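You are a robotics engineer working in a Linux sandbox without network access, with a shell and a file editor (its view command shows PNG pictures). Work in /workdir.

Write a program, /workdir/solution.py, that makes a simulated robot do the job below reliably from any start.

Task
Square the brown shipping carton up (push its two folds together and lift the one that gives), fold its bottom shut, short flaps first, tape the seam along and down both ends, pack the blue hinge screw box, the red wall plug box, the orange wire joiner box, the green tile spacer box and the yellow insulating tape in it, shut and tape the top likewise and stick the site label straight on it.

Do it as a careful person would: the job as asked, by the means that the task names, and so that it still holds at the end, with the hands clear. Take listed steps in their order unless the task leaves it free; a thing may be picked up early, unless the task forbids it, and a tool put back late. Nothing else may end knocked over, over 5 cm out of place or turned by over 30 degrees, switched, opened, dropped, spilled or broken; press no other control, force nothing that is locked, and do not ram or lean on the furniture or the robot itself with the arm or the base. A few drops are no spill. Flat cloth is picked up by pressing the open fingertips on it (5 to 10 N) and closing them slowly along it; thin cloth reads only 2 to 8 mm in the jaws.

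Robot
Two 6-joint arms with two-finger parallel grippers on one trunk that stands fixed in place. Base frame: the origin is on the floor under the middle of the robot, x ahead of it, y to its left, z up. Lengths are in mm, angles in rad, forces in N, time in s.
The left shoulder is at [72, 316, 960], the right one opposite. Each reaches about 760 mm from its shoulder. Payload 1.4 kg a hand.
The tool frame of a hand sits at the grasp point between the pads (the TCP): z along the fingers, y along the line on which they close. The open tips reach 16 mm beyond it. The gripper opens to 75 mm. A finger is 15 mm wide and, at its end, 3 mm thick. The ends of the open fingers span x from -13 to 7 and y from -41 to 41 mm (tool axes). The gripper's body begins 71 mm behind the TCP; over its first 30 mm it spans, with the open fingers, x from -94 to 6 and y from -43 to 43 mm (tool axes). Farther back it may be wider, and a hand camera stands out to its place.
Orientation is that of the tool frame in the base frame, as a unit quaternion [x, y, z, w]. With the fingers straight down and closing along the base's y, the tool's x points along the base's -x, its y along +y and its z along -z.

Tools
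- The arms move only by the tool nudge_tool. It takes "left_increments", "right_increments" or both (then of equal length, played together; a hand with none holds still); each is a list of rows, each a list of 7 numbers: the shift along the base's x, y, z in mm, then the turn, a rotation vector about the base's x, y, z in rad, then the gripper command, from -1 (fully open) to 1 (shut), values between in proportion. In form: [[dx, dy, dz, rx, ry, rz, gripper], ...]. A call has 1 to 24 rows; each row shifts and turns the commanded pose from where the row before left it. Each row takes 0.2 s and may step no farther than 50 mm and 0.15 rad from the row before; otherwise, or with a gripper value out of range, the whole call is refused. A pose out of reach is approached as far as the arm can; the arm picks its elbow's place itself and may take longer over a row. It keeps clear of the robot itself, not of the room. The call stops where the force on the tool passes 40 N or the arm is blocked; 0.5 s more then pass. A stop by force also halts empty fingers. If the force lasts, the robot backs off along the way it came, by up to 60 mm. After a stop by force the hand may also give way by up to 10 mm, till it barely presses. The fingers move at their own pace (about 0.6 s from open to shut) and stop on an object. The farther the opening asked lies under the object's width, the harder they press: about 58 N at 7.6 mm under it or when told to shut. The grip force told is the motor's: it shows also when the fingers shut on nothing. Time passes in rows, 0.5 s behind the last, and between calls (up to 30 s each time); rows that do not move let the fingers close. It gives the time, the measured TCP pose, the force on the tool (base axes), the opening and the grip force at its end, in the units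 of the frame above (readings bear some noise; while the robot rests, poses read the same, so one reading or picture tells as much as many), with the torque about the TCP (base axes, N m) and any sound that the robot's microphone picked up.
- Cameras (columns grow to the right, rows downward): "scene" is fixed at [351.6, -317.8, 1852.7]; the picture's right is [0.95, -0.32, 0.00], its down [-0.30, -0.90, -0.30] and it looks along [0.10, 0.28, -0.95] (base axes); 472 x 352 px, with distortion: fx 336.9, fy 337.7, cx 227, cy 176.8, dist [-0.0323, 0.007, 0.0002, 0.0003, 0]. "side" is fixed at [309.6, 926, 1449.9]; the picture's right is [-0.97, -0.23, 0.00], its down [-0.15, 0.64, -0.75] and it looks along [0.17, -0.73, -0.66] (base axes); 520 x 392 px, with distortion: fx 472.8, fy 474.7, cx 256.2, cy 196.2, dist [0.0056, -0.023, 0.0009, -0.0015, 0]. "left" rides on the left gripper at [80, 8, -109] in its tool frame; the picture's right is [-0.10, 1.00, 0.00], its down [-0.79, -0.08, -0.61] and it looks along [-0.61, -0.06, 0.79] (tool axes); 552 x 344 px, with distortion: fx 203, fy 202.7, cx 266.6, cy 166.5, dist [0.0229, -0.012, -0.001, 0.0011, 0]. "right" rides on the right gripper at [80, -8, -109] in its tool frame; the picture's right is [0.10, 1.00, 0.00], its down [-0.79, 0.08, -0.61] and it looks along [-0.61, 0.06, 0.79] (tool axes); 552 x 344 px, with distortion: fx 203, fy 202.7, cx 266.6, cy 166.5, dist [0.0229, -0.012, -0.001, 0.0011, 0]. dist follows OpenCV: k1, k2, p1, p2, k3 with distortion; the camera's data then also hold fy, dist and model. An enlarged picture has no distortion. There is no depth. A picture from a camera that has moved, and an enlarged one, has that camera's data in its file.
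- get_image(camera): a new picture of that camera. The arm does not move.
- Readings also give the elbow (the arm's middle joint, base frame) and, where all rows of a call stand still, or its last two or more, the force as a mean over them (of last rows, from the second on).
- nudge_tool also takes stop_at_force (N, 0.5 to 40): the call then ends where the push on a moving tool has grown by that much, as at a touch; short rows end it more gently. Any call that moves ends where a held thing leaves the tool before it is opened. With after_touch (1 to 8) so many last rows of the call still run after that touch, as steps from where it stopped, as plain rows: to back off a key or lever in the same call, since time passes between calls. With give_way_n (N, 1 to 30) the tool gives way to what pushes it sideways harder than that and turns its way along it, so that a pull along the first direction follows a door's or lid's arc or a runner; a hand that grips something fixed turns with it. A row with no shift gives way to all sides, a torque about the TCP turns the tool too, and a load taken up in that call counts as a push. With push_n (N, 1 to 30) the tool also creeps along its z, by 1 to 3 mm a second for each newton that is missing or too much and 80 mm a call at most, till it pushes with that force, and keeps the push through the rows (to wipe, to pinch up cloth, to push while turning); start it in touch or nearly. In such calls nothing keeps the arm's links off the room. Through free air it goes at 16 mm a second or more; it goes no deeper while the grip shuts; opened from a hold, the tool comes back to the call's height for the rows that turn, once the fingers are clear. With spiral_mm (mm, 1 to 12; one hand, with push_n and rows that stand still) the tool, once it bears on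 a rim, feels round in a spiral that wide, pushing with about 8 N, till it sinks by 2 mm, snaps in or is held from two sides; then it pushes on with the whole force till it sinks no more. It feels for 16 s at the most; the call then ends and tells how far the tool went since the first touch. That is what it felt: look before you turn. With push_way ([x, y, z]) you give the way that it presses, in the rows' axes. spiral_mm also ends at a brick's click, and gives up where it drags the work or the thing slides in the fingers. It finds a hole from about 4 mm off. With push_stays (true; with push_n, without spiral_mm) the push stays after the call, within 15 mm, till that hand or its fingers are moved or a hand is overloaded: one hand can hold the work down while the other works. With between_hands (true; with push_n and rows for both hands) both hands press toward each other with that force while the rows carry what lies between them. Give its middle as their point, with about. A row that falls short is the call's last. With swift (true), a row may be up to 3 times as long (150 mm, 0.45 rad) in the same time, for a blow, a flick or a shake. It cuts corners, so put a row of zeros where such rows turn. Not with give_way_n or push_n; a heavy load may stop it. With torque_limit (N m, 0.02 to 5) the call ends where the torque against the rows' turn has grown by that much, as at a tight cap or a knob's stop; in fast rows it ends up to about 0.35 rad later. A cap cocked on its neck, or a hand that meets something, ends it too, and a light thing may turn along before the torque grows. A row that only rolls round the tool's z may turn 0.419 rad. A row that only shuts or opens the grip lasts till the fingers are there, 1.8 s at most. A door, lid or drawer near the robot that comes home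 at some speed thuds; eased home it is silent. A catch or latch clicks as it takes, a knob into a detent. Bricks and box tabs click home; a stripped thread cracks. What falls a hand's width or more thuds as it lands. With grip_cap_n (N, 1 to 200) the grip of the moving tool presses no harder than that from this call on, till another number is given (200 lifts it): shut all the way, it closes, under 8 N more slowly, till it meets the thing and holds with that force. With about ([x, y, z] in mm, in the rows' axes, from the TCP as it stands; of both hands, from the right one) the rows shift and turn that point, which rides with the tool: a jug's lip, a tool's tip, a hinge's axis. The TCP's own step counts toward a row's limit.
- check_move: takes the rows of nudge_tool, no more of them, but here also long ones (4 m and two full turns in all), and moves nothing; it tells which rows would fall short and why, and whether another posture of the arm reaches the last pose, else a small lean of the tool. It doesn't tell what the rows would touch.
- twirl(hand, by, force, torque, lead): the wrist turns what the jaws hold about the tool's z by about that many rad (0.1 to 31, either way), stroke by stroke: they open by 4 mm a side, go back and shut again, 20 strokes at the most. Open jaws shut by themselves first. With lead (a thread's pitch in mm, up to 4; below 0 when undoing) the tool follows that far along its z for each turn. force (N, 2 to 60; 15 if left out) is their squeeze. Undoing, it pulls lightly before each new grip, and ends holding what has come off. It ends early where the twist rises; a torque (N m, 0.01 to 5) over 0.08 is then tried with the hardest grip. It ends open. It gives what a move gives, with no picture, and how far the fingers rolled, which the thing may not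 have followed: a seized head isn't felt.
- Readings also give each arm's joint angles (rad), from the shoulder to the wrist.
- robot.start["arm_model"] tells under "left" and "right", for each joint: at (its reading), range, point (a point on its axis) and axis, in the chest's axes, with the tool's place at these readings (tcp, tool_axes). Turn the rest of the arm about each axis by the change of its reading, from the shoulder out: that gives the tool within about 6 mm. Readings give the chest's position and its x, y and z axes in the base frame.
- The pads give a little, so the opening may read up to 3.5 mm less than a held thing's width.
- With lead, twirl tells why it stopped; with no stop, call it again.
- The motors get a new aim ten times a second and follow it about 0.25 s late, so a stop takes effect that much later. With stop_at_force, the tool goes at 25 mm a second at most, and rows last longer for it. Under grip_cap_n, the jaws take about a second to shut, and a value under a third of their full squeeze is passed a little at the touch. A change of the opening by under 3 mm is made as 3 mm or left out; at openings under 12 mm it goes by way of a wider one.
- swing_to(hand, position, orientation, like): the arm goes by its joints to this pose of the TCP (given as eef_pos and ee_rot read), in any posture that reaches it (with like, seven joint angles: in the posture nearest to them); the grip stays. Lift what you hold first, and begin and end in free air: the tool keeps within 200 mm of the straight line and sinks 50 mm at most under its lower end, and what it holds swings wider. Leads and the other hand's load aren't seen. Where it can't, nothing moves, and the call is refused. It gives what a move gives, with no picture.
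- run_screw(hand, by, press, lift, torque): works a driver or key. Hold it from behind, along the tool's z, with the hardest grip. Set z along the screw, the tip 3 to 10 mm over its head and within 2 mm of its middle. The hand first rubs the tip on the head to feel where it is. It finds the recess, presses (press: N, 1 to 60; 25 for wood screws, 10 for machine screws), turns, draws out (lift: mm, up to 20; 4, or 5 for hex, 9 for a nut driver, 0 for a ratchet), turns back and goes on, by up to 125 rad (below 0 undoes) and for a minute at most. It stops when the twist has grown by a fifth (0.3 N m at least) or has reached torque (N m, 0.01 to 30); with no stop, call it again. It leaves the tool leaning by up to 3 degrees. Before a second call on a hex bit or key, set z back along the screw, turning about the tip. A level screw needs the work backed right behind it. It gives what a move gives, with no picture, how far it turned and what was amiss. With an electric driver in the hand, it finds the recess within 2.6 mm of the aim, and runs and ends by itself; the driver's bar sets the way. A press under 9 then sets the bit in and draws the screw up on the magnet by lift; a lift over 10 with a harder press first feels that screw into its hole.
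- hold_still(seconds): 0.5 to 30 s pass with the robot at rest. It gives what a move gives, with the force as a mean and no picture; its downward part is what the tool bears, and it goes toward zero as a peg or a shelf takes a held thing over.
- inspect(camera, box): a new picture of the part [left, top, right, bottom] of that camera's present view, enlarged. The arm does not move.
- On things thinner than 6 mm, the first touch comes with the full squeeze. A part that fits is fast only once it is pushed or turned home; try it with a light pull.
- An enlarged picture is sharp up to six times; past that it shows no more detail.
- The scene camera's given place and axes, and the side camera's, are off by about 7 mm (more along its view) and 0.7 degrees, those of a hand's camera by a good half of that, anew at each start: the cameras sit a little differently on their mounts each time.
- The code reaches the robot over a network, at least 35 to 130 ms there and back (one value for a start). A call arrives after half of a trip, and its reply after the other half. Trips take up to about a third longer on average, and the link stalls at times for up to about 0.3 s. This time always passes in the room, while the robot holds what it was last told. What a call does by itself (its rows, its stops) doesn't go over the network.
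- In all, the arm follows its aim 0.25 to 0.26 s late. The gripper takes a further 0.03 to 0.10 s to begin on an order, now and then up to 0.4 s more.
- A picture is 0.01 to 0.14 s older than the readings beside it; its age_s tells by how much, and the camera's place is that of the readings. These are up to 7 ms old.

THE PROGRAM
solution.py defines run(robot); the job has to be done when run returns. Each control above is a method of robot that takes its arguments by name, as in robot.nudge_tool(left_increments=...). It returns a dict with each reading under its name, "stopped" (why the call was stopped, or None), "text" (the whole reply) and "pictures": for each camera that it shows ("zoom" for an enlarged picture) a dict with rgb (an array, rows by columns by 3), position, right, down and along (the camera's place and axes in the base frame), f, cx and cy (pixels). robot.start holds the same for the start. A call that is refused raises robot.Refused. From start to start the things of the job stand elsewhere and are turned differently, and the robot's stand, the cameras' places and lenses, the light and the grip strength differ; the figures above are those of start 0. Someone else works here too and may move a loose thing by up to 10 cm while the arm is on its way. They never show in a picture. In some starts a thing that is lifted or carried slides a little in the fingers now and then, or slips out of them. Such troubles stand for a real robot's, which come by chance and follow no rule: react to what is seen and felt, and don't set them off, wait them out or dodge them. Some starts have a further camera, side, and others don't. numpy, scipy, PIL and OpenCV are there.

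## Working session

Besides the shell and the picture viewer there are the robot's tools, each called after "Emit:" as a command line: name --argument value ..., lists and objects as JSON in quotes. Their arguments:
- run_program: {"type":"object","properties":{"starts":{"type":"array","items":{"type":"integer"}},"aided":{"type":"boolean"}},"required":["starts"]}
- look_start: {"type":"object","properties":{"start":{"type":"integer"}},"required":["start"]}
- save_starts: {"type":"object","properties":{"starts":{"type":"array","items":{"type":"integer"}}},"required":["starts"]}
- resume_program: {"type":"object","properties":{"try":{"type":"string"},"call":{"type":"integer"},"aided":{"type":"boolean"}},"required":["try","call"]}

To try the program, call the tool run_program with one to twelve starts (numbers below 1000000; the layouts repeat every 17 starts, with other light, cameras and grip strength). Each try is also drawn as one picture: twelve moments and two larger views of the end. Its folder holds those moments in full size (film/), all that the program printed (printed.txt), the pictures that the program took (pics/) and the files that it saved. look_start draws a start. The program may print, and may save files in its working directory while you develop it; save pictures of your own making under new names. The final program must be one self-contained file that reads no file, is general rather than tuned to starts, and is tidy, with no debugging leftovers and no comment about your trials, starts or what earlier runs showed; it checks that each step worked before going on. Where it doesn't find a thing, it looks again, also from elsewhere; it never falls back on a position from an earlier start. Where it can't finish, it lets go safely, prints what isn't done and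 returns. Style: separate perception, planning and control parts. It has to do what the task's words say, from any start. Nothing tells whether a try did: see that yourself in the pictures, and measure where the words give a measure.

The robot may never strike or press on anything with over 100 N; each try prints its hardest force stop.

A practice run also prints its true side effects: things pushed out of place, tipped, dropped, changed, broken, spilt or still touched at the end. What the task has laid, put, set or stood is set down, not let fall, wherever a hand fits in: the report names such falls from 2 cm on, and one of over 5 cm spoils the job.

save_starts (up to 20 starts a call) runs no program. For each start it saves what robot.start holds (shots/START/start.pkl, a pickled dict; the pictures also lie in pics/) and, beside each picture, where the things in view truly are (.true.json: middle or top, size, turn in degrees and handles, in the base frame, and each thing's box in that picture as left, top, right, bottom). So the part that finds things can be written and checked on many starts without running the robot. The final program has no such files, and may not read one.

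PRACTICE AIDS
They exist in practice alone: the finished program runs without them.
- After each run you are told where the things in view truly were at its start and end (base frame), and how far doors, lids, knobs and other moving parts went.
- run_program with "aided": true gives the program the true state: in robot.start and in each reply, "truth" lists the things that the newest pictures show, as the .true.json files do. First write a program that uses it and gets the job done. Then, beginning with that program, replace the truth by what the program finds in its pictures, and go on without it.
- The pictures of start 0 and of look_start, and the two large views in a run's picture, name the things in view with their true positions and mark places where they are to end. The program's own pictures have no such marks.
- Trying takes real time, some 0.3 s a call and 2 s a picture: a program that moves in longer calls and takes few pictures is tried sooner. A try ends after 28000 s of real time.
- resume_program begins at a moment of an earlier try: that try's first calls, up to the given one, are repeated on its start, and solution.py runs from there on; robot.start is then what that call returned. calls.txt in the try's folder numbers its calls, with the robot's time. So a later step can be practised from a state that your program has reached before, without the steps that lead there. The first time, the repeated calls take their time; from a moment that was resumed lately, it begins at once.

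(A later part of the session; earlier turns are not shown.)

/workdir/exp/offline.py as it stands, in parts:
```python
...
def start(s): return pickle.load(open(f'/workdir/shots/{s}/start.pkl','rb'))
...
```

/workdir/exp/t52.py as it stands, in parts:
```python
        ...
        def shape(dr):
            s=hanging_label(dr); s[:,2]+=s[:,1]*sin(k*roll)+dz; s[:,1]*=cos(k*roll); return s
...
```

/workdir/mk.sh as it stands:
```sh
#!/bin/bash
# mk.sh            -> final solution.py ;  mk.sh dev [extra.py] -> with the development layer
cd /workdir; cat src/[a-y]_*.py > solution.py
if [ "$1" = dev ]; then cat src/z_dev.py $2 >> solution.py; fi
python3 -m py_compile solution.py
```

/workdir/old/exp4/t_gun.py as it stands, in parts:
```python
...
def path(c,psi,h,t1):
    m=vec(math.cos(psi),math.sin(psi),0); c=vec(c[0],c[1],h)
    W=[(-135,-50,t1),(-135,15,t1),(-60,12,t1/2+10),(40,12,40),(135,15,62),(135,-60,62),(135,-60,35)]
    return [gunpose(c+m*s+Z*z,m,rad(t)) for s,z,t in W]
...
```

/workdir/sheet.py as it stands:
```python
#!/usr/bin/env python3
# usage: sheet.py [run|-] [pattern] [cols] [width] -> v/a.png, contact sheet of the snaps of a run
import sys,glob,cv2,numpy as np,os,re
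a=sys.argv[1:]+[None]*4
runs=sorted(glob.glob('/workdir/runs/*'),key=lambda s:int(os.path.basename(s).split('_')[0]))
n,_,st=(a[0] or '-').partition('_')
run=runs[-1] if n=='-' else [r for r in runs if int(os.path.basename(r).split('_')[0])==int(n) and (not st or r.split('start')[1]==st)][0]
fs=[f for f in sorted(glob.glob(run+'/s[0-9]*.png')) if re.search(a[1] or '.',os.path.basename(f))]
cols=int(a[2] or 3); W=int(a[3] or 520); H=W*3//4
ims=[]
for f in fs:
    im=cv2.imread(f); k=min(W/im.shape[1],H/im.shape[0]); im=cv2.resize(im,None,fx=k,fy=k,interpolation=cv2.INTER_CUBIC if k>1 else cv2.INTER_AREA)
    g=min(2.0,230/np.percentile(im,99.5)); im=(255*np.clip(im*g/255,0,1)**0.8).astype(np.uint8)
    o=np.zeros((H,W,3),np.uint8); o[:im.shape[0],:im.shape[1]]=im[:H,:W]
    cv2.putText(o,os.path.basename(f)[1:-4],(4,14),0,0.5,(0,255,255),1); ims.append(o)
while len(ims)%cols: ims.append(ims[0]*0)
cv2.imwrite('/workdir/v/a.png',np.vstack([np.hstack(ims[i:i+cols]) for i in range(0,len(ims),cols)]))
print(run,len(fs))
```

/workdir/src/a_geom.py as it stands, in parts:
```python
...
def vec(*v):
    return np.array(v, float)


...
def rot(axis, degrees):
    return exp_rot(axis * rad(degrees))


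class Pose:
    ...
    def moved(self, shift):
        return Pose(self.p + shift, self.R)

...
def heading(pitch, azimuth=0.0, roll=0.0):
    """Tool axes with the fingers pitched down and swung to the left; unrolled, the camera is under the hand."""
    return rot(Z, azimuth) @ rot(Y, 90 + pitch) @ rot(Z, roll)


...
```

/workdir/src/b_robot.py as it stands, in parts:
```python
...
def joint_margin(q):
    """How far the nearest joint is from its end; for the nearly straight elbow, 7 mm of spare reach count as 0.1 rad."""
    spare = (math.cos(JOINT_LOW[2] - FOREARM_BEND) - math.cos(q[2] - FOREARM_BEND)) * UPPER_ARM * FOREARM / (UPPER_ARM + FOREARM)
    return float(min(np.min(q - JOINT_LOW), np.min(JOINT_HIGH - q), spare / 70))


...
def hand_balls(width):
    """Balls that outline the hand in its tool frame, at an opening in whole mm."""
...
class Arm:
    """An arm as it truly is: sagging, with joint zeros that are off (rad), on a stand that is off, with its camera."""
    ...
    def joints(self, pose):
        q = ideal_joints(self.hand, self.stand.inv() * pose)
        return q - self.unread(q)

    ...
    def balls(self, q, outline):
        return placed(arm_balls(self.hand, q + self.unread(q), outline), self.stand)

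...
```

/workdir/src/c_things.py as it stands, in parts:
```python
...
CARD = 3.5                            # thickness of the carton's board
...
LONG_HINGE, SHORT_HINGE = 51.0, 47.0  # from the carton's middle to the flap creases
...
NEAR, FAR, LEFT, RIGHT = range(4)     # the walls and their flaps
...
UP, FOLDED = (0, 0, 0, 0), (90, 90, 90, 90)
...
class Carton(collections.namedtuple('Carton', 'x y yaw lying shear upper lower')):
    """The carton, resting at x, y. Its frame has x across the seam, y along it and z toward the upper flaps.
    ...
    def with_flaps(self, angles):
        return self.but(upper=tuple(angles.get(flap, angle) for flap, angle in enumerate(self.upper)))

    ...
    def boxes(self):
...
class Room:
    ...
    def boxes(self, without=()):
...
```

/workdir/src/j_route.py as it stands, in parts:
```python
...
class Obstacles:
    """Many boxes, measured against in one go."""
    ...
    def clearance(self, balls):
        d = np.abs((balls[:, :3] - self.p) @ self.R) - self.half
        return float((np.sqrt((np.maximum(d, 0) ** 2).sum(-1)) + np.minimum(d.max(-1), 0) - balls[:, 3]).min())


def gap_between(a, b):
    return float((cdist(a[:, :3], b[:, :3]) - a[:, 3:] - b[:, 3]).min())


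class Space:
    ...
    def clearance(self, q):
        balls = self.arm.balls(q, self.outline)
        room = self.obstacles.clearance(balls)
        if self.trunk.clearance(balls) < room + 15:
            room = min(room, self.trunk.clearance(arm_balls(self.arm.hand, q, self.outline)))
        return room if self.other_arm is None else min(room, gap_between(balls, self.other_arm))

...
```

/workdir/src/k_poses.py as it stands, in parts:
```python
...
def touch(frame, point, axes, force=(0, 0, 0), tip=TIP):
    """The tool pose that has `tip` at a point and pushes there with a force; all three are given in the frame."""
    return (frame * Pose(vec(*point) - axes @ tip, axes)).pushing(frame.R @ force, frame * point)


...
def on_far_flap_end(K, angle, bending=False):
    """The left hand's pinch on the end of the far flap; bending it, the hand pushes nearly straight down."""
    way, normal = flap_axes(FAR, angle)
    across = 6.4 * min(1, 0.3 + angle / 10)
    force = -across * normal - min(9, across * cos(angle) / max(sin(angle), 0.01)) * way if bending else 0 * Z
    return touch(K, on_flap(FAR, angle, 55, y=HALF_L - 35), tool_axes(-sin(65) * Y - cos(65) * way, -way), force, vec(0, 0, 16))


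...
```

View /workdir/v/a.png

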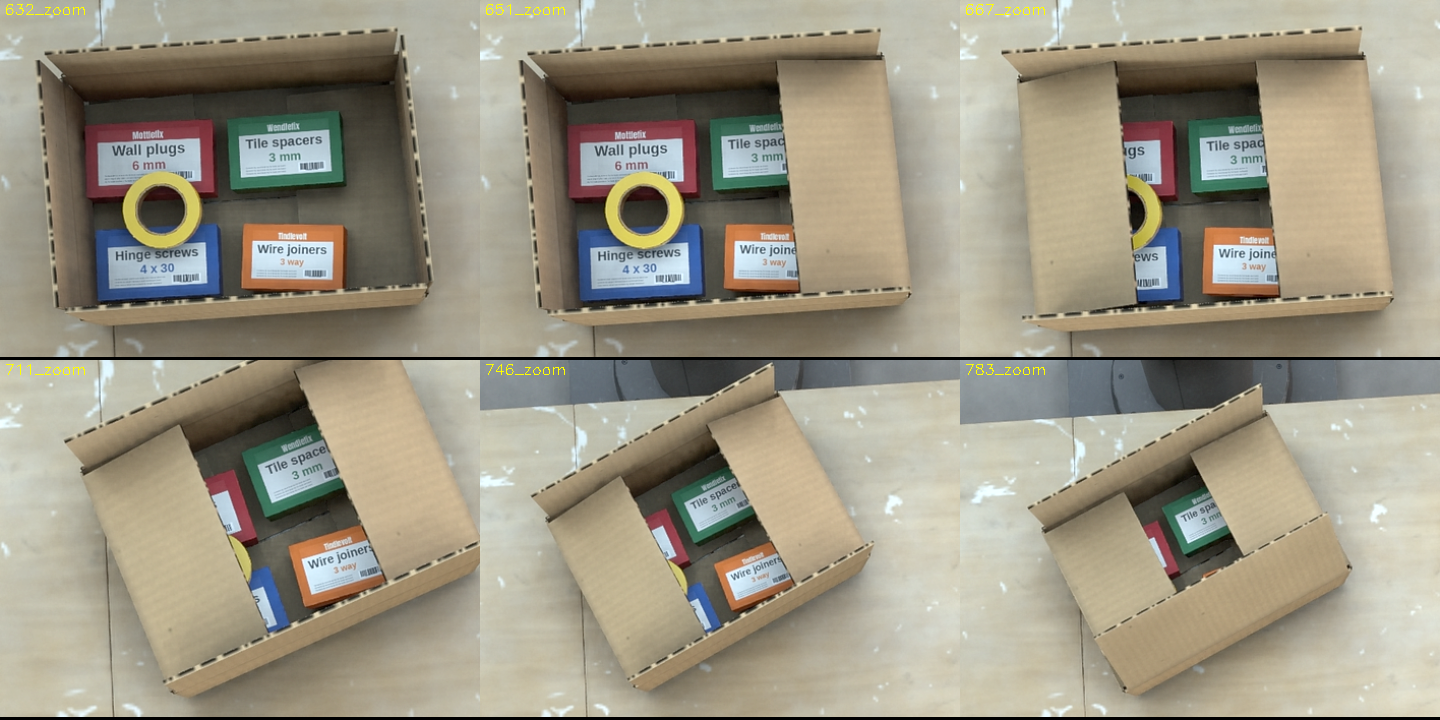

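```bash
cd /workdir; grep -n -A14 "^def bridging\|^def on_far_flap_end" src/k_poses.py | cut -c1-170; grep -h "fold_long_flaps:10 " runs/0[89]*/log.txt runs/100*/log.txt | sed 's/.* R(/R(/' | awk '{print $6}' | tr -d ')' | sort -n | uniq -c | tr '\n' ';'; echo; grep "fold_long_flaps:10 " runs/0[789]*/log.txt runs/100*/log.txt | sed 's/log.txt.* R(/ R(/' | awk '{z=$7; gsub(/\)/,"",z); if (z+0>9) print}' | cut -c1-150
```

```text
137:def bridging(K, height, press=0.0):
138-    """The right hand laid over both short flaps, to hold them down with its fingertips and its back edge."""
139-    point = vec(-47, 60, SHORT_HINGE + CARD / 2 + height)
140-    axes = rot(Z, 15) @ rot(Y, -10) @ heading(48, 90, 180)
141-    return touch(K, point, axes, -press / 2 * Z, vec(-13, 0, 16)).pushing(-press / 2 * Z, K * (point - 100 * Y))
142-
143-
144:def on_far_flap_end(K, angle, bending=False):
145-    """The left hand's pinch on the end of the far flap; bending it, the hand pushes nearly straight down."""
146-    way, normal = flap_axes(FAR, angle)
147-    across = 6.4 * min(1, 0.3 + angle / 10)
148-    force = -across * normal - min(9, across * cos(angle) / max(sin(angle), 0.01)) * way if bending else 0 * Z
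149-    return touch(K, on_flap(FAR, angle, 55, y=HALF_L - 35), tool_axes(-sin(65) * Y - cos(65) * way, -way), force, vec(0, 0, 16))
150-
151-
152-def on_far_flap(K, angle, gap=3.0, press=0.0, pull=0.0):
153-    return touch(K, on_flap(FAR, angle, 62, gap, -30), heading(55, 70, 90), (-pull, 0, -press), CORNER)
154-
155-
156-def on_near_flap(K, angle, gap=3.0, press=0.0):
157-    point = on_flap(NEAR, angle, 72 - angle / 15, gap, angle / 3 - 5)
158-    return touch(K, point, heading(35, -45), -press * flap_axes(NEAR, angle)[1], CORNER)
      1 -12;      3 -11;      6 -10;     14 -9;     23 -8;     13 -7;      4 -6;      9 -5;      8 -4;      9 -3;      9 -2;     11 -1;      1 0;      1 2;      1 4;      1 7;      1 18;      1 21;      1 29;      1 30;      2 31;
runs/085_start55/ R(382 64 872) e(-1 4 21) F(-2 1 9) w0.0 | S(426 -11) y2.0 s2 (0 0 63 74)
runs/095_start78/ R(394 57 965) e(1 4 31) F(-2 -4 13) w0.0 | S(445 -15) y0.0 s-2 (0 0 62 75)
runs/095_start78/ R(387 65 869) e(-2 5 18) F(0 1 6) w0.4 | S(434 -14) y2.0 s2 (-1 1 72 79)
runs/095_start84/ R(389 74 880) e(-1 7 29) F(-1 -1 14) w0.0 | S(435 -3) y0.0 s2 (1 1 64 72)
runs/095_start87/ R(391 49 965) e(-1 2 31) F(-1 -3 14) w0.0 | S(445 -22) y-2.0 s-2 (0 -1 63 74)
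runs/100_start92/ R(384 63 881) e(-2 6 30) F(-1 -3 14) w0.0 | S(430 -15) y-1.0 s2 (0 0 63 74)
```

```bash
cd /workdir; sed -n 1,75p src/c_things.py; grep -n -B1 -A14 "^def hand_balls" src/*.py | cut -d- -f3- | cut -c1-170; grep -n -A10 "^def pointing\|^def aimed\|^def hand_pose\|^def tool_pose" src/*.py | cut -c1-170
```

```text
# ======================================================================================
# MODELS: the things of the job
# ======================================================================================
TABLE_Z = 740.0
TABLE = Box(Pose((600, 0, TABLE_Z - 50)), (900, 2000, 100))

CARD = 3.5                            # thickness of the carton's board
INNER_L, INNER_W = 120.0, 85.0        # from the carton's middle to the inside of its walls
LONG_HINGE, SHORT_HINGE = 51.0, 47.0  # from the carton's middle to the flap creases
FLAP, TAPE = 86.0, 48.0               # their widths
HALF_L, HALF_W = INNER_L + CARD / 2, INNER_W + CARD / 2
TOP, END, FLANK = LONG_HINGE + CARD / 2, INNER_L + CARD, INNER_W + CARD
NEAR, FAR, LEFT, RIGHT = range(4)     # the walls and their flaps
INWARD = (X, -X, -Y, Y)
UP, FOLDED = (0, 0, 0, 0), (90, 90, 90, 90)
FLAT = -88.0                          # shear of the carton that is not yet squared up


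class Carton(collections.namedtuple('Carton', 'x y yaw lying shear upper lower')):
    """The carton, resting at x, y. Its frame has x across the seam, y along it and z toward the upper flaps.

    The upper flaps are those that are worked on. Lying, the carton rests on its near wall and has them
    toward the robot. Shear is the slant of the short walls.
    """

    def but(self, **changes):
        return self._replace(**changes)

    def with_flaps(self, angles):
        return self.but(upper=tuple(angles.get(flap, angle) for flap, angle in enumerate(self.upper)))

    @property
    def depth(self):
        """From the middle down to the lower end."""
        return TOP if self.lower == FOLDED else LONG_HINGE + FLAP - 1

    @property
    def ground(self):
        return level_pose(self.x, self.y, TABLE_Z, self.yaw)

    @property
    def pose(self):
        if self.lying:
            return self.ground * Pose((0, INNER_W * sin(self.shear), CARD + INNER_W * cos(self.shear)), rot(Y, -90))
        return self.ground.moved(self.depth * Z)

    def covers(self, point):
        """Whether a point is in the standing carton, or straight over or under it."""
        return bool(np.all(np.abs(self.ground.inv() * point)[:2] < (FLANK, END)))

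    def boxes(self):
        pose, across, boxes = self.pose, rot(Z, self.shear) @ X, []
        walls = ((-INNER_W * across, -X, INNER_L, LONG_HINGE), (INNER_W * across, X, INNER_L, LONG_HINGE),
                 (INNER_L * Y, np.cross(Z, across), INNER_W, SHORT_HINGE), (-INNER_L * Y, np.cross(across, Z), INNER_W, SHORT_HINGE))
        for (middle, out, span, hinge), upper, lower in zip(walls, self.upper, self.lower):
            wall = pose * Pose(middle + out * CARD / 2, np.column_stack([out, np.cross(Z, out), Z]))
            boxes.append(Box(wall, (CARD, 2 * (span + CARD * cos(self.shear)), 2 * hinge)))
            for up, angle in ((1, upper), (-1, lower)):
                boxes.append(Box(wall * Pose(up * hinge * Z, rot(Y, -up * angle)) * Pose(up * FLAP / 2 * Z), (CARD, 2 * span - 5, FLAP)))
        return boxes

    def tape(self):
        """Thin boxes for the tape that keeps a shut end shut."""
        parts = [((0, 0, TOP), (TAPE, 2 * END, 2))] + [((0, s * END, TOP - 30), (TAPE, 2, 60)) for s in (-1, 1)]
        shut = [up for up, flaps in ((1, self.upper), (-1, self.lower)) if flaps == FOLDED]
        return [Box(self.pose * Pose(vec(1, 1, up) * middle), size) for up in shut for middle, size in parts]


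Goods = collections.namedtuple('Goods', 'name size colour round')  # a colour is (hue from, hue to, least saturation)
GOODS = (Goods('blue hinge screw box', (90, 52, 38), (105, 125, 100), False),
         Goods('red wall plug box', (95, 55, 40), (-10, 4, 100), False),
         Goods('orange wire joiner box', (75, 48, 36), (5, 16, 135), False),
         Goods('green tile spacer box', (85, 54, 34), (50, 95, 60), False),
@functools.lru_cache(maxsize=None)
src/b_robot.py:67:def hand_balls(width):
    """Balls that outline the hand in its tool frame, at an opening in whole mm."""
    parts = []
    for s in (-1, 1):
        inner, outer = s * (width / 2 + 1.5), s * (width / 2 + 25)
        for tip, root in (((4, inner, 14), (4, inner, -68)), ((4, inner, 14), (4, outer, -60)),
                          ((-9, inner, 14), (-25, inner, -22)), ((-25, inner, -22), (-88, inner, -66)),
                          ((-9, inner, 14), (-40, outer, -62)), ((4, outer, -62), (-88, outer, -66))):
            parts.append(beads(tip, root, 1.5, 9))
        parts += [beads((-4, s * 33, -84), (-84, s * 33, -84), 12, 16)]
    parts += [beads((x, -17, -84), (x, 17, -84), 12, 17) for x in (-4, -84)]
    parts += [beads((-44, 0, -110), (-44, 0, -166), 33, 20), beads((0, 0, -135), (80, 0, -130), 8, 12),
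              beads((88, -8, -124), (88, 8, -124), 20, 16)]
    return np.vstack(parts)
```

```bash
cd /workdir; cat > solution.py <<'E'
import cv2, numpy as np
def run(robot):
    def save(name, pic):
        cv2.imwrite(name + '.png', cv2.cvtColor(np.asarray(pic['rgb']), cv2.COLOR_RGB2BGR))
    def zoom(cam, p, r):
        pic = robot.get_image(camera=cam)['pictures'][cam]
        d = np.array(p) - pic['position']
        z = d @ pic['along']; u = pic['cx'] + pic['f'] * (d @ pic['right']) / z; v = pic['cy'] + pic['f'] * (d @ pic['down']) / z
        k = pic['f'] * r / z
        h, w = np.asarray(pic['rgb']).shape[:2]
        box = [int(max(0, u - k)), int(max(0, v - .75 * k)), int(min(w, u + k)), int(min(h, v + .75 * k))]
        save('s0_' + cam, robot.inspect(camera=cam, box=box)['pictures']['zoom'])
    for cam in ('scene', 'side'):
        try: zoom(cam, (420, 20, 880), 190)
        except Exception as e: print(cam, e)
    for cam in ('left', 'right'):
        save('s1_' + cam, robot.get_image(camera=cam)['pictures'][cam])
    print(robot.start['text'][:900])
E
grep -h "fold_long_flaps:1[01] " runs/095*/log.txt | sed 's/.*fold_long_flaps://; s/ L(.*R(/ R(/; s/F(.*| S/S/' | cut -c1-90 | awk '$1==10' | head -30
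```

```text
10 R(394 57 965) e(1 4 31) S(445 -15) y0.0 s-2 (0 0 62 75)
10 R(387 65 869) e(-2 5 18) S(434 -14) y2.0 s2 (-1 1 72 79)
10 R(391 50 924) e(-2 -5 -10) S(444 -12) y0.0 s-2 (-1 0 93 99)
10 R(381 63 851) e(-6 2 0) S(431 -16) y3.0 s2 (-2 0 83 90)
10 R(390 52 926) e(-1 -3 -8) S(437 -13) y0.0 s-2 (-2 1 93 98)
10 R(382 62 848) e(0 3 -2) S(426 -14) y1.0 s2 (-1 0 87 94)
10 R(382 44 926) e(-2 -5 -8) S(434 -17) y0.0 s-2 (-2 -1 94 99)
10 R(382 54 846) e(-3 -5 -5) S(434 -9) y0.0 s2 (-2 0 90 96)
10 R(389 48 938) e(-3 -5 4) S(444 -15) y-1.0 s-2 (-2 -0 82 89)
10 R(385 52 845) e(-0 -7 -6) S(439 -9) y0.0 s2 (-2 1 91 98)
10 R(391 58 926) e(-1 -5 -8) S(439 -6) y0.0 s-2 (-1 0 93 97)
10 R(389 65 850) e(-1 3 -1) S(432 -12) y1.0 s2 (-1 0 86 92)
10 R(392 53 927) e(-2 -6 -7) S(439 -9) y-1.0 s-2 (-2 1 91 97)
10 R(389 74 880) e(-1 7 29) S(435 -3) y0.0 s2 (1 1 64 72)
10 R(393 56 926) e(-1 -3 -8) S(441 -12) y-2.0 s-2 (-2 1 90 95)
10 R(389 50 926) e(-4 -4 -8) S(443 -15) y-1.0 s-2 (-1 1 93 98)
10 R(382 65 848) e(-5 6 -3) S(435 -15) y2.0 s2 (-2 2 85 92)
10 R(391 49 965) e(-1 2 31) S(445 -22) y-2.0 s-2 (0 -1 63 74)
10 R(395 50 842) e(1 -6 -8) S(445 -14) y-3.0 s1 (-2 -0 92 98)
10 R(390 44 924) e(-2 -4 -10) S(437 -17) y-1.0 s-2 (-2 -1 94 101)
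10 R(383 64 853) e(-3 3 2) S(426 -12) y2.0 s2 (-1 1 82 89)
10 R(393 57 925) e(-0 -4 -9) S(437 -9) y-1.0 s-2 (-2 0 94 98)
10 R(387 57 844) e(1 -4 -7) S(428 -12) y1.0 s2 (-1 1 91 95)
```

Emit:
resume_program --try "100_start92" --call 640 --aided true

```text
start 92: the program ran to its end; ended at 928 s after 6 calls; force stops 0; side effects: px carton left top is still touched; px carton back top is still touched; px carton right top is still touched; picture: runs/101_start92/film.png
truly, at the start (base frame, mm): brown shipping carton middle [463.0, 18.0, 742.0], turned -107.0 degrees; blue hinge screw box middle [353.0, 404.0, 759.0], turned 166.0 degrees; brown shipping carton inside top [421.0, 31.0, 828.0], turned -107.0 degrees; red wall plug box middle [424.0, 232.0, 760.0], turned -176.0 degrees; orange wire joiner box middle [457.0, 330.0, 758.0], turned 107.0 degrees; green tile spacer box middle [617.0, 207.0, 757.0], turned -137.0 degrees; yellow insulating tape middle [557.0, 375.0, 749.0], turned -154.0 degrees; site label middle [349.0, -523.0, 815.0], turned -104.0 degrees; brown shipping carton back bottom flap middle [324.0, -117.0, 752.0], turned to 0.0 degrees (shut 90.0, open 0.0); brown shipping carton back wall middle [413.0, -144.0, 752.0], turned to 178.0 degrees (shut 90.0, open 0.0); brown shipping carton front bottom flap middle [373.0, 46.0, 742.0], turned to 0.0 degrees (shut 90.0, open 0.0); brown shipping carton left bottom flap middle [387.0, 78.0, 749.0], turned to 0.0 degrees (shut 90.0, open 0.0); brown shipping carton back top flap middle [503.0, -172.0, 752.0], turned to 0.0 degrees (shut 90.0, open 0.0); brown shipping carton left wall middle [473.0, 52.0, 749.0], turned to 2.0 degrees (shut 90.0, open 0.0); brown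 shipping carton front top flap middle [553.0, -9.0, 742.0], turned to 0.0 degrees (shut 90.0, open 0.0); brown shipping carton left top flap middle [559.0, 25.0, 749.0], turned to 0.0 degrees (shut 90.0, open 0.0)
truly, at the end (base frame, mm): brown shipping carton middle [517.0, -13.0, 792.0], turned -91.0 degrees; blue hinge screw box middle [474.0, -80.0, 766.0], turned 88.0 degrees; brown shipping carton inside top [430.0, -11.0, 748.0], turned -91.0 degrees; red wall plug box middle [399.0, -79.0, 767.0], turned 92.0 degrees; orange wire joiner box middle [478.0, 16.0, 765.0], turned 86.0 degrees; green tile spacer box middle [401.0, 16.0, 764.0], turned 87.0 degrees; yellow insulating tape middle [437.0, -78.0, 796.0], turned 169.0 degrees; site label middle [349.0, -523.0, 815.0], turned -104.0 degrees; brown shipping carton left top flap middle [434.0, 70.0, 859.0], turned to 62.7 degrees (shut 90.0, open 0.0); brown shipping carton back top flap middle [344.0, -15.0, 886.0], turned to 0.3 degrees (shut 90.0, open 0.0); brown shipping carton front top flap middle [517.0, -13.0, 886.0], turned to 0.3 degrees (shut 90.0, open 0.0); brown shipping carton left wall middle [433.0, 108.0, 792.0], turned to 87.7 degrees (shut 90.0, open 0.0); brown shipping carton back wall middle [344.0, -15.0, 792.0], turned to 92.3 degrees (shut 90.0, open 0.0); brown shipping carton left bottom flap middle [434.0, 65.0, 745.0], turned to 89.8 degrees (shut 90.0, open 0.0); brown shipping carton right top flap middle [427.0, -94.0, 851.0], turned to 73.8 degrees (shut 90.0, open 0.0); brown shipping carton back bottom flap middle [387.0, -16.0, 742.0], turned to 90.1 degrees (shut 90.0, open 0.0)
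truly, parts that move: brown shipping carton back bottom flap turns from 90 (shut) to 0 (open) degrees: 0 at the start, -12.7 to 90.3 on the way, 90.1 at the end; brown shipping carton back wall turns from 90 (shut) to 0 (open) degrees: 178 at the start, 45 to 178 on the way, 92.3 at the end; brown shipping carton front bottom flap turns from 90 (shut) to 0 (open) degrees: 0 at the start, -2.2 to 90.3 on the way, 90.1 at the end; brown shipping carton left bottom flap turns from 90 (shut) to 0 (open) degrees: 0 at the start, 0 to 121.1 on the way, 89.8 at the end; brown shipping carton back top flap turns from 90 (shut) to 0 (open) degrees: 0 at the start, -1.2 to 5 on the way, 0.3 at the end; brown shipping carton left wall turns from 90 (shut) to 0 (open) degrees: 2 at the start, 2 to 135 on the way, 87.7 at the end; brown shipping carton front top flap turns from 90 (shut) to 0 (open) degrees: 0 at the start, -9 to 4.4 on the way, 0.3 at the end; brown shipping carton left top flap turns from 90 (shut) to 0 (open) degrees: 0 at the start, 0 to 118.8 on the way, 62.7 at the end
time_s: 927.1
left_eef_pos: [525.6, 80.8, 898.9]
left_ee_rot: [0.613, 0.584, -0.394, 0.358]
left_wrist_force: [3.8, 0.3, 0.1]
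left_torque: [-0.03, -0.02, -0.01]
left_grip_width: 33.9
left_grip_force: 0.0
left_joint angles: [0.185, 0.86, 0.0, 1.148, 0.904, 0.463, -1.293]
left_elbow: [276.1, 260.1, 1131.9]
right_eef_pos: [377.7, 61.3, 893.3]
right_ee_rot: [0.539, 0.746, 0.316, -0.23]
right_wrist_force: [-1.7, -1.6, 13.7]
right_torque: [-0.91, 0.44, 0.07]
right_grip_width: 0.0
right_grip_force: 0.1
right_joint angles: [0.569, 0.524, 0.0, 1.901, 0.211, 0.916, 1.995]
right_elbow: [188.0, -218.1, 1188.9]
left joints allow a turn about the tool's z of: [0.698, -3.491]
right joints allow a turn about the tool's z of: [0.0, -4.189]
chest position: [-0.0, 0.1, 959.9]
chest axes: [[1.0, 0.0, 0.0001], [0.0, 1.0, 0.0], [-0.0001, 0.0, 1.0]]
```

```bash
cd /workdir; rm -f v/a.png; ./sheet.py 101 . 2 760
```

```text
/workdir/runs/101_start92 4
```

View /workdir/v/a.png

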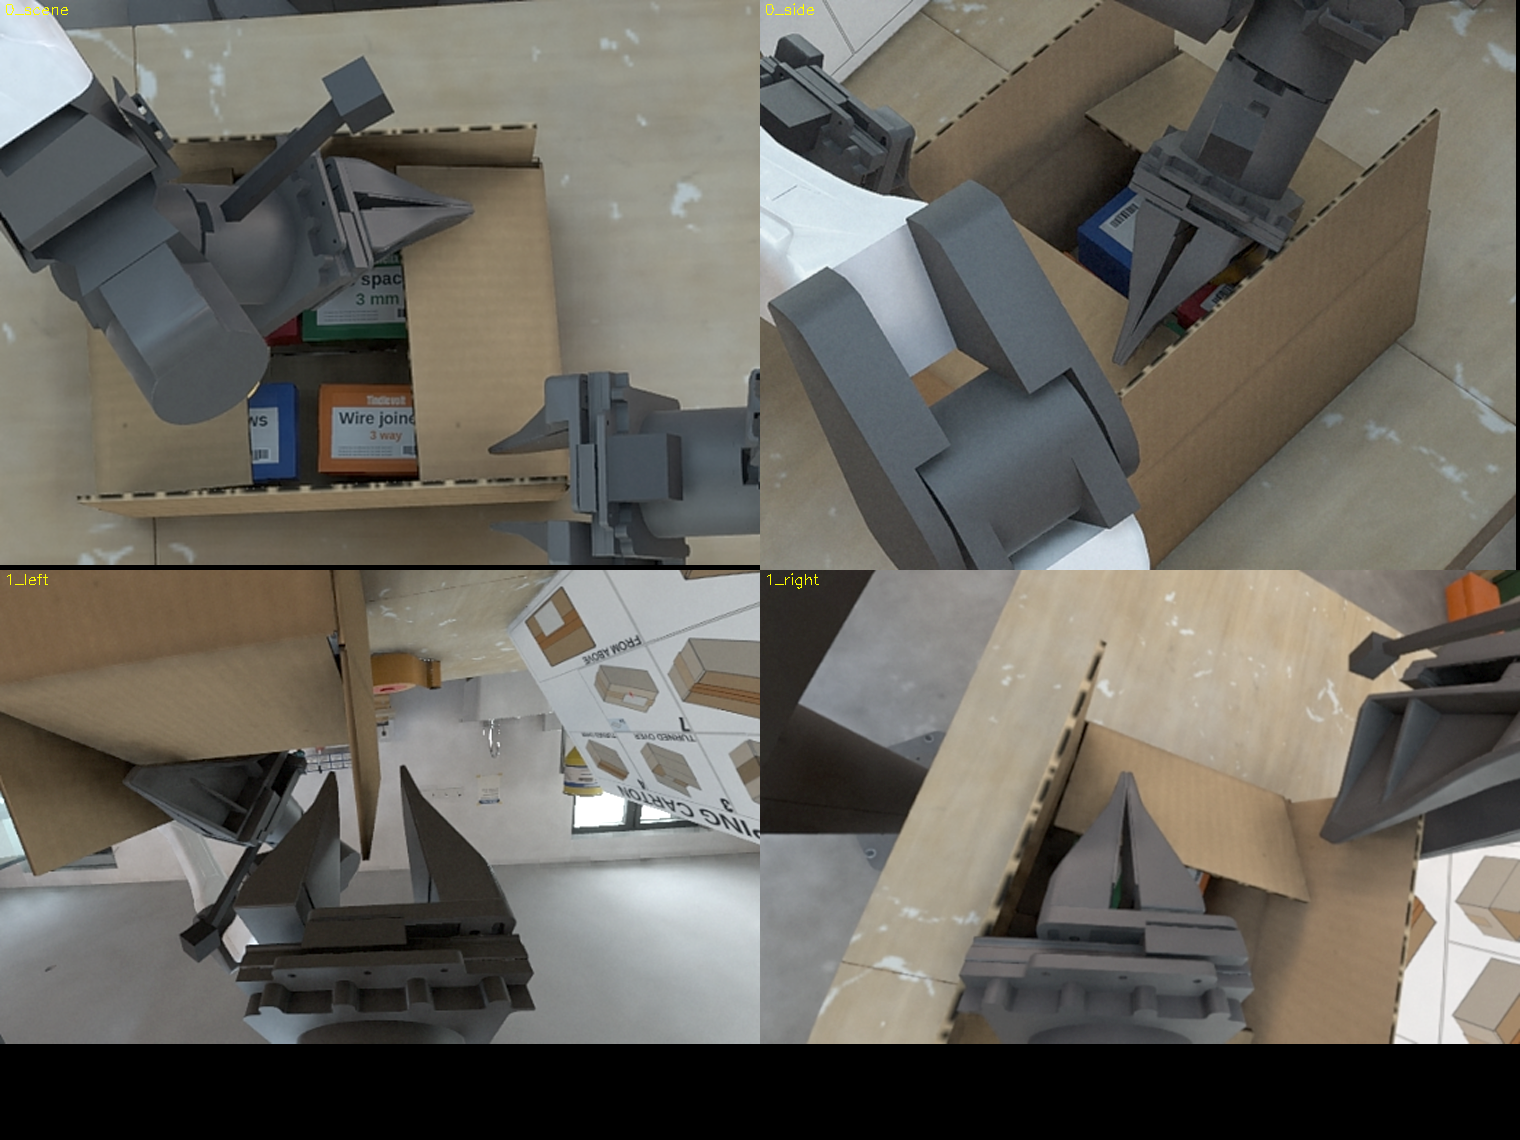

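```bash
cd /workdir; export OMP_NUM_THREADS=1; ./mk.sh; grep -n -A16 "^class Box" src/a_geom.py | cut -c1-150; grep -n -A22 "^class Space" src/j_route.py | cut -c1-160; grep -n -A6 "^def touch\|^def heading" src/*.py | cut -c1-170; grep -n "^SITE" src/*
```

```text
152:class Box:
153-    """A box of the given size round a pose."""
154-
155-    def __init__(self, pose, size):
156-        self.pose, self.half = pose, np.array(size, float) / 2
157-
158-    def corners(self):
159-        return self.pose * corners(2 * self.half)
160-
161-    def holds(self, point):
162-        return bool((np.abs(self.pose.inv() * point) < self.half).all())
163-
164-
165-def beads(a, b, radius, gap):
166-    """Balls (x, y, z, radius) along a line."""
167-    a, b = np.asarray(a, float), np.asarray(b, float)
168-    t = np.linspace(0, 1, max(2, math.ceil(norm(b - a) / gap) + 1))[:, None]
27:class Space:
28-    """What one arm, with the given outline of its hand, has to keep clear of."""
29-
30-    def __init__(self, arm, outline, boxes, other_arm=None):
31-        self.arm, self.outline, self.boxes, self.other_arm = arm, outline, boxes, other_arm
32-        self.obstacles, self.trunk = Obstacles(list(boxes) + [TABLE]), Obstacles(TRUNK)
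33-
34-    def clearance(self, q):
35-        balls = self.arm.balls(q, self.outline)
36-        room = self.obstacles.clearance(balls)
37-        if self.trunk.clearance(balls) < room + 15:
38-            room = min(room, self.trunk.clearance(arm_balls(self.arm.hand, q, self.outline)))
39-        return room if self.other_arm is None else min(room, gap_between(balls, self.other_arm))
40-
41-    def ease(self, pose, enough):
42-        """The clearance at a tool pose, up to `enough`, less a penalty where a joint is near its end."""
43-        q = self.arm.joints(pose)
44-        strain = max(0.0, 0.1 - joint_margin(q))
45-        return -100 * strain - 50 if strain > 0.1 else min(self.clearance(q), enough) - 100 * strain
46-
47-    def route(self, start, goal, wanted=25.0):
48-        """Joint waypoints from start to goal; near a tight end the route only has to gain room."""
49-        ends = [(q, self.clearance(q)) for q in (start, goal)]
src/a_geom.py:129:def heading(pitch, azimuth=0.0, roll=0.0):
src/a_geom.py-130-    """Tool axes with the fingers pitched down and swung to the left; unrolled, the camera is under the hand."""
src/a_geom.py-131-    return rot(Z, azimuth) @ rot(Y, 90 + pitch) @ rot(Z, roll)
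src/a_geom.py-132-
src/a_geom.py-133-
src/a_geom.py-134-def corners(size):
src/a_geom.py-135-    return np.array(list(itertools.product((-0.5, 0.5), repeat=3))) * size
--
src/k_poses.py:16:def touch(frame, point, axes, force=(0, 0, 0), tip=TIP):
src/k_poses.py-17-    """The tool pose that has `tip` at a point and pushes there with a force; all three are given in the frame."""
src/k_poses.py-18-    return (frame * Pose(vec(*point) - axes @ tip, axes)).pushing(frame.R @ force, frame * point)
src/k_poses.py-19-
src/k_poses.py-20-
src/k_poses.py-21-def flap_axes(flap, angle):
src/k_poses.py-22-    """A flap's direction from its crease, and the normal of its outer face."""
src/k_poses.py:6:SITE = vec(440, -15)  # where the carton stands while it is closed and packed: within both hands' reach
```

```bash
cd /workdir; export OMP_NUM_THREADS=1; cat > /tmp/t.py <<'E'
import sys; sys.path.insert(0,'/workdir')
from solution import *
def br(K,height,x,az,roll,y=60):
    point = vec(x, y, SHORT_HINGE + CARD / 2 + height)
    axes = rot(Z, az) @ rot(Y, roll) @ heading(48, 90, 180)
    return touch(K, point, axes, 0*Z, vec(-13, 0, 16))
R,L=Arm('right'),Arm('left')
for x,az,roll in ((-47,15,-10),(-41,15,-10),(-38,15,-10),(-35,15,-10),(-47,15,-5),(-42,15,-5),(-42,20,-10),(-38,10,-10)):
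  out=[]
  for low in (UP,FOLDED):
   for cx,cy,yaw in ((440,-15,0),(425,-5,3),(455,-25,-3)):
    c=Carton(cx,cy,yaw,False,0,(0,0,90,90),low); K=c.pose
    def flapbox(c,f): return [c.boxes()[3*f+1]]
    near=min(Obstacles(flapbox(c,NEAR)).clearance(R.balls(R.joints(br(K,h,x,az,roll)),hand_balls(0))) for h in (55,40,30,20,10,0,-5))
    c2=c.with_flaps({FAR:38})
    poses=[br(K,h,x,az,roll).moved(-dy*Y) for h,dy in ((0,0),(15,3),(30,6),(50,10),(55,60),(60,110))]
    far=[Obstacles(flapbox(c2,FAR)).clearance(R.balls(R.joints(p),hand_balls(0))) for p in poses]
    lb=L.balls(L.joints(on_far_flap_end(K,38)),hand_balls(3))
    oth=min(gap_between(R.balls(R.joints(p),hand_balls(0)),lb) for p in poses)
    m=min(joint_margin(R.joints(p)) for p in poses)
    out.append((near,far[0],min(far),oth,m))
  o=np.array(out).min(0); print(x,az,roll,'near %.0f far0 %.0f farmin %.0f left %.0f margin %.2f'%tuple(o))
E
python3 /tmp/t.py; grep -h "fold_long_flaps:1[34] " runs/095*/log.txt | sed 's/.*fold_long_flaps://; s/F(.*| S/S/' | cut -c1-90 | head -24
```

```text
-47 15 -10 near -3 far0 23 farmin 10 left 82 margin 0.12
-41 15 -10 near 3 far0 18 farmin 5 left 77 margin 0.13
-38 15 -10 near 6 far0 15 farmin 2 left 75 margin 0.13
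-35 15 -10 near 9 far0 13 farmin -0 left 73 margin 0.13
-47 15 -5 near 3 far0 19 farmin 9 left 75 margin 0.11
-42 15 -5 near 8 far0 15 farmin 5 left 73 margin 0.12
-42 20 -10 near 8 far0 13 farmin -2 left 78 margin 0.24
-38 10 -10 near -0 far0 22 farmin 11 left 74 margin 0.01
13 L(494 74 970) e(-1 3 -2) S(442 -14) y0.0 s-2 (-2 36 92 97)
14 R(395 -56 990) e(2 1 -2) S(442 -15) y0.0 s-2 (-1 36 84 88)
13 L(484 72 884) e(-7 -5 -4) S(433 -19) y3.0 s0 (-1 35 86 90)
14 R(389 -51 908) e(1 -0 -1) S(433 -19) y3.0 s0 (-1 35 86 85)
13 L(491 75 967) e(-5 1 -5) S(441 -12) y0.0 s-2 (-1 36 94 99)
14 R(396 -55 990) e(2 -0 -2) S(442 -12) y0.0 s-2 (-1 36 83 88)
13 L(481 77 885) e(-9 -1 -3) S(433 -17) y2.0 s1 (-2 34 87 92)
14 R(386 -47 908) e(-1 2 -1) S(433 -17) y2.0 s1 (-2 34 87 84)
13 L(491 76 968) e(-2 2 -3) S(434 -12) y0.0 s-2 (-2 37 94 99)
14 R(392 -54 988) e(1 2 -4) S(435 -12) y0.0 s-2 (-2 37 83 89)
13 L(481 75 885) e(-3 -2 -3) S(426 -14) y1.0 s2 (-1 37 88 94)
14 R(386 -49 906) e(4 2 -2) S(426 -14) y1.0 s2 (-1 37 88 84)
13 L(485 72 968) e(-1 2 -4) S(432 -16) y1.0 s-2 (-2 37 95 100)
14 R(386 -61 988) e(2 -1 -4) S(433 -16) y1.0 s-2 (-2 37 83 89)
13 L(487 77 883) e(-0 -0 -6) S(434 -9) y0.0 s2 (-2 38 90 96)
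14 R(383 -51 906) e(-3 -0 -3) S(434 -9) y0.0 s2 (-1 38 89 83)
13 L(490 73 968) e(-4 2 -3) S(442 -15) y-1.0 s-2 (-2 36 89 95)
14 R(393 -59 990) e(1 -2 -2) S(442 -14) y-1.0 s-2 (-2 36 83 89)
13 L(487 81 882) e(-0 4 -6) S(438 -9) y0.0 s2 (-2 37 92 98)
14 R(385 -53 907) e(0 -2 -1) S(438 -9) y0.0 s2 (-1 37 88 84)
13 L(493 84 969) e(-1 3 -3) S(438 -5) y0.0 s-2 (-1 37 94 98)
14 R(393 -45 991) e(1 3 -1) S(438 -5) y0.0 s-2 (-2 37 84 88)
13 L(488 79 886) e(-5 -0 -2) S(433 -13) y0.0 s1 (-2 36 87 93)
14 R(389 -47 908) e(-1 1 -0) S(433 -13) y0.0 s1 (-2 37 87 85)
```

```bash
cd /workdir; grep -n "try_out\|PLACING" src/*.py | cut -c1-140; sed -n 492,522p src/p_steps.py; sed -n 20,136p src/k_poses.py
```

```text
src/n_work.py:125:    def try_out(self, step):
src/p_steps.py:96:        w.try_out(SLIDING)
src/p_steps.py:194:PLACING = Step('setting the carton in place', put_on_site, on_site)
src/p_steps.py:416:    w.carry_out(PLACING)
src/p_steps.py:505:        w.try_out(TIDYING_GUN)
src/p_steps.py:506:        w.try_out(PLACING)
src/p_steps.py:633:        w.try_out(PLACING)
src/q_run.py:12:    return [PLACING, for_one("folding the %s's left flap" % end, fold_short_flap, short_flap_folded, 'left'),
src/q_run.py:13:            PLACING, for_one("folding the %s's right flap" % end, fold_short_flap, short_flap_folded, 'right'),
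src/q_run.py:14:            PLACING, Step("folding the %s's long flaps" % end, fold_long_flaps, long_flaps_folded),
src/q_run.py:25:         PLACING,
def tape_shut(w):
    """Takes the gun, runs it over each half of the seam that lacks tape, and puts it back."""
    w.carry_out(Step('taking the tape gun', take_gun, gun_in_hand))
    try:
        for half in w.untaped:
            carton, tape_half = w.carton(), tape_left_half if half == 'left' else tape_right_half
            tape_half(w, carton, seam_frame(carton, half, w.passes[half, carton.lower]), measure_gun(w))
            w.passes[half, carton.lower] += 1
    except Trouble:
        w.recover()
        raise
    finally:
        w.carry_out(Step('putting the tape gun back', put_gun_back, lambda w: not w.arms.load['right']))
        w.try_out(TIDYING_GUN)
        w.try_out(PLACING)


def taped(w):
    """Whether all of the seam and both ends show tape; notes the halves that do not."""
    carton = w.carton()

    def shown(hand):
        K, (seam, leg) = carton.pose, tape_cells(carton.pose, hand)
        return all(shows_tape(w.see(hand, np.vstack([cells + x * K.R[:, 0] for x in (-42, 0, 42)]), normal), K, cells)
                   for cells, normal in ((seam, Z), (leg, SIDE[hand] * K.R[:, 1])))

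    w.untaped = [hand for hand in ('right', 'left') if carton.upper != FOLDED or not shown(hand)]
    return not w.untaped


# ======================================================================================

def flap_axes(flap, angle):
    """A flap's direction from its crease, and the normal of its outer face."""
    return cos(angle) * Z + sin(angle) * INWARD[flap], sin(angle) * Z - cos(angle) * INWARD[flap]


def on_flap(flap, angle, out, gap=0.0, y=0.0):
    """The point `out` from a flap's crease and `gap` off its middle layer."""
    crease = LONG_HINGE * Z - HALF_W * INWARD[flap] if flap in (NEAR, FAR) else SHORT_HINGE * Z - HALF_L * INWARD[flap]
    way, normal = flap_axes(flap, angle)
    return crease + out * way + gap * normal + y * Y


def flat_site(room, arms):
    """Where to square the flat carton up: within both arms' reach, clear of the other things, and little moved."""
    now, boxes = room.carton, room.boxes(without=('carton',))
    everything, fixtures = Obstacles(boxes), Obstacles(room.boxes(without=('carton', *GOODS)))
    left, right = (Space(arms[hand], hand_balls(0), boxes) for hand in HANDS)
    rim = [(x, y, 12) for x, y in ((-137, -290), (137, -290), (137, 130), (-137, 130))]
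    outline = np.vstack([beads(a, b, 4, 15) for a, b in zip(rim, rim[1:] + rim[:1])])

    def cost(carton):
        sliding = [(placed(outline, now.ground.blend(carton.ground, t)), 15 * t - 5) for t in (0.5, 1)]
        fixed, loose = (max(0, max(wanted - things.clearance(balls) for balls, wanted in sliding)) for things in (fixtures, everything))
        eases = (left.ease(wedge(carton, -150, 20), 14), left.ease(before_top_flap(carton.but(shear=0).pose), 6),
                 right.ease(at_right_fold(carton, -301, 10), 6))
        return 5 * fixed + loose + 4 * (26 - sum(eases)) + 0.5 * abs(carton.x - 485) + 0.2 * abs(carton.y - SITE[1]) + 2 * abs(carton.yaw)

    best = min((now.but(x=x, y=y, yaw=yaw) for x in range(445, 516, 14) for y in range(-45, 130, 14) for yaw in (-8, 0, 8)), key=cost)
    near = norm(np.subtract(best[:2], now[:2])) < 16 and abs(best.yaw - now.yaw) < 5
    return now if near or cost(now) < cost(best) + 30 else best


def on_flat_carton(carton, hand, height, force=(0, 0, 0)):
    """A fingertip on one of the flat carton's two upper panels."""
    spot = vec(0, 50, 10) if hand == 'left' else vec(0, -180, 13)
    return touch(carton.ground, spot + height * Z, heading(72, -25 * SIDE[hand]), force)


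def wedge(carton, x, z, force=(0, 0, 0)):
    """The left fingertips, pointing in between the flat carton's two layers of flaps; steeper where the robot's trunk is near."""
    return touch(carton.ground, (x, -25, z), tool_axes((1, 0, -np.interp(carton.x, (450, 480), (1.45, 1.1))), Y), force)


def at_right_fold(carton, y, z, force=(0, 0, 0), lean=0.2):
    return touch(carton.ground, (-30, y, z), tool_axes((0.1, lean, -1), -X), force)


def raising_wall(carton, angle, force=(0, 0, 0)):
    """The right fingertips behind the right wall, which has been raised by that angle."""
    y, z = -120 + min(angle, 90) / 15 - 155 * cos(angle) - 6 * sin(angle), 155 * sin(angle) - 2
    return at_right_fold(carton, y, z, force, lean=0.2 + min(angle, 100) / 180)


def on_top_flap(K, bend):
    """The left hand's grip on the lying carton's topmost flap, which is bent up by that angle."""
    grip = Pose(on_flap(FAR, 0, FLAP - 18), tool_axes((0, -sin(52), -cos(52)), Y))
    return K * grip.turned(rot(Y, bend), on_flap(FAR, 0, 0))


def astride_top_flap(K):
    return Pose(on_top_flap(K, 0).p + 3 * Z, on_top_flap(K, 25).R)


def before_top_flap(K):
    return astride_top_flap(K).moved(42 * K.R[:, 2] + 14 * Z)


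def tipping_up(carton):
    """The left hand's way that lifts the lying carton by its topmost flap and stands it on the site."""
    K, edge, path = carton.pose, vec(-FLANK, 0, -carton.depth), []
    for angle, lift, t in ((9, 2, 0), (18, 8, 0), (30, 15, 0.4), (45, 15, 0.7), (60, 15, 1), (70, 10, 1), (80, 4, 1), (90, 0, 1)):
        R = rot(Z, (1 - t) * carton.yaw) @ rot(Y, angle - 90)
        foot = (1 - t) * (K * edge) + t * vec(SITE[0] - FLANK - 8, SITE[1] + 5, 0)
        hand = on_top_flap(Pose(vec(*foot[:2], TABLE_Z + lift) - R @ edge, R), max(25 - angle, 8 * cos(angle)))
        path.append(hand.pushing(1.2 * Z if lift else 0 * Z, hand.p))
    return path


def on_standing_flap(carton, hand):
    """A grip from above on the upright short flap at a hand's end."""
    return carton.pose * Pose(on_flap(END_FLAP[hand], 0, FLAP - 14), heading(70, carton.shear))


def on_end_wall(K, hand, x, z, gap=0.0, press=0.0, lift=0.0, pitch=8, azimuth=68):
    """A fingertip on the wall at a hand's end; it does not slip as long as it is nearly level."""
    s = SIDE[hand]
    return touch(K, (x, s * (END + gap), z), heading(pitch, -azimuth * s, -90 * s), (0, -s * press, lift), vec(-3, 0, 16))


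def end_wall_slant(space, K, x, z):
    """The pitch and the azimuth, as near the usual ones as may be, at which the hand gets at the end wall of a turned carton."""
    def ease(slant):
        room = min(space.ease(on_end_wall(K, space.arm.hand, x, z, gap, **slant), gap - 2) - gap for gap in (30, 6))
        return room - abs(slant['azimuth'] - 68) / 20 - slant['pitch'] / 10

    return max(({'pitch': pitch, 'azimuth': azimuth} for pitch in (8, 20, 35, 50) for azimuth in range(32, 105, 12)), key=ease)


def stopping(K, hand, gap=0.0, press=0.0):
    """A fingertip that keeps the carton from sliding toward it."""
    return on_end_wall(K, hand, 0, 35, gap, press, pitch=15)


def on_short_flap(K, hand, angle, gap=2.0, push=0.0):
    """A fingertip on the short flap at a hand's end; it stays nearly level, so as not to slip, while the flap is steep."""
    flap, pitch = END_FLAP[hand], np.interp(angle, (0, 45, 70, 90, 120), (8, 12, 40, 60, 75))
    force = -push * (flap_axes(flap, min(angle, 90))[1] + 0.3 * Z)
    return touch(K, on_flap(flap, angle, 70 - angle / 13, gap), heading(pitch, -72 * SIDE[hand]), force, CORNER)


def folding_short_flap(K, hand, angle):
    """One hand folds its short flap to an angle while the other keeps the carton from sliding away."""
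    push = min(1 + angle / 4, 3.8 + angle / 60)
    return {hand: on_short_flap(K, hand, angle, push=push), OTHER[hand]: stopping(K, OTHER[hand], press=max(0, push * cos(angle)))}
```

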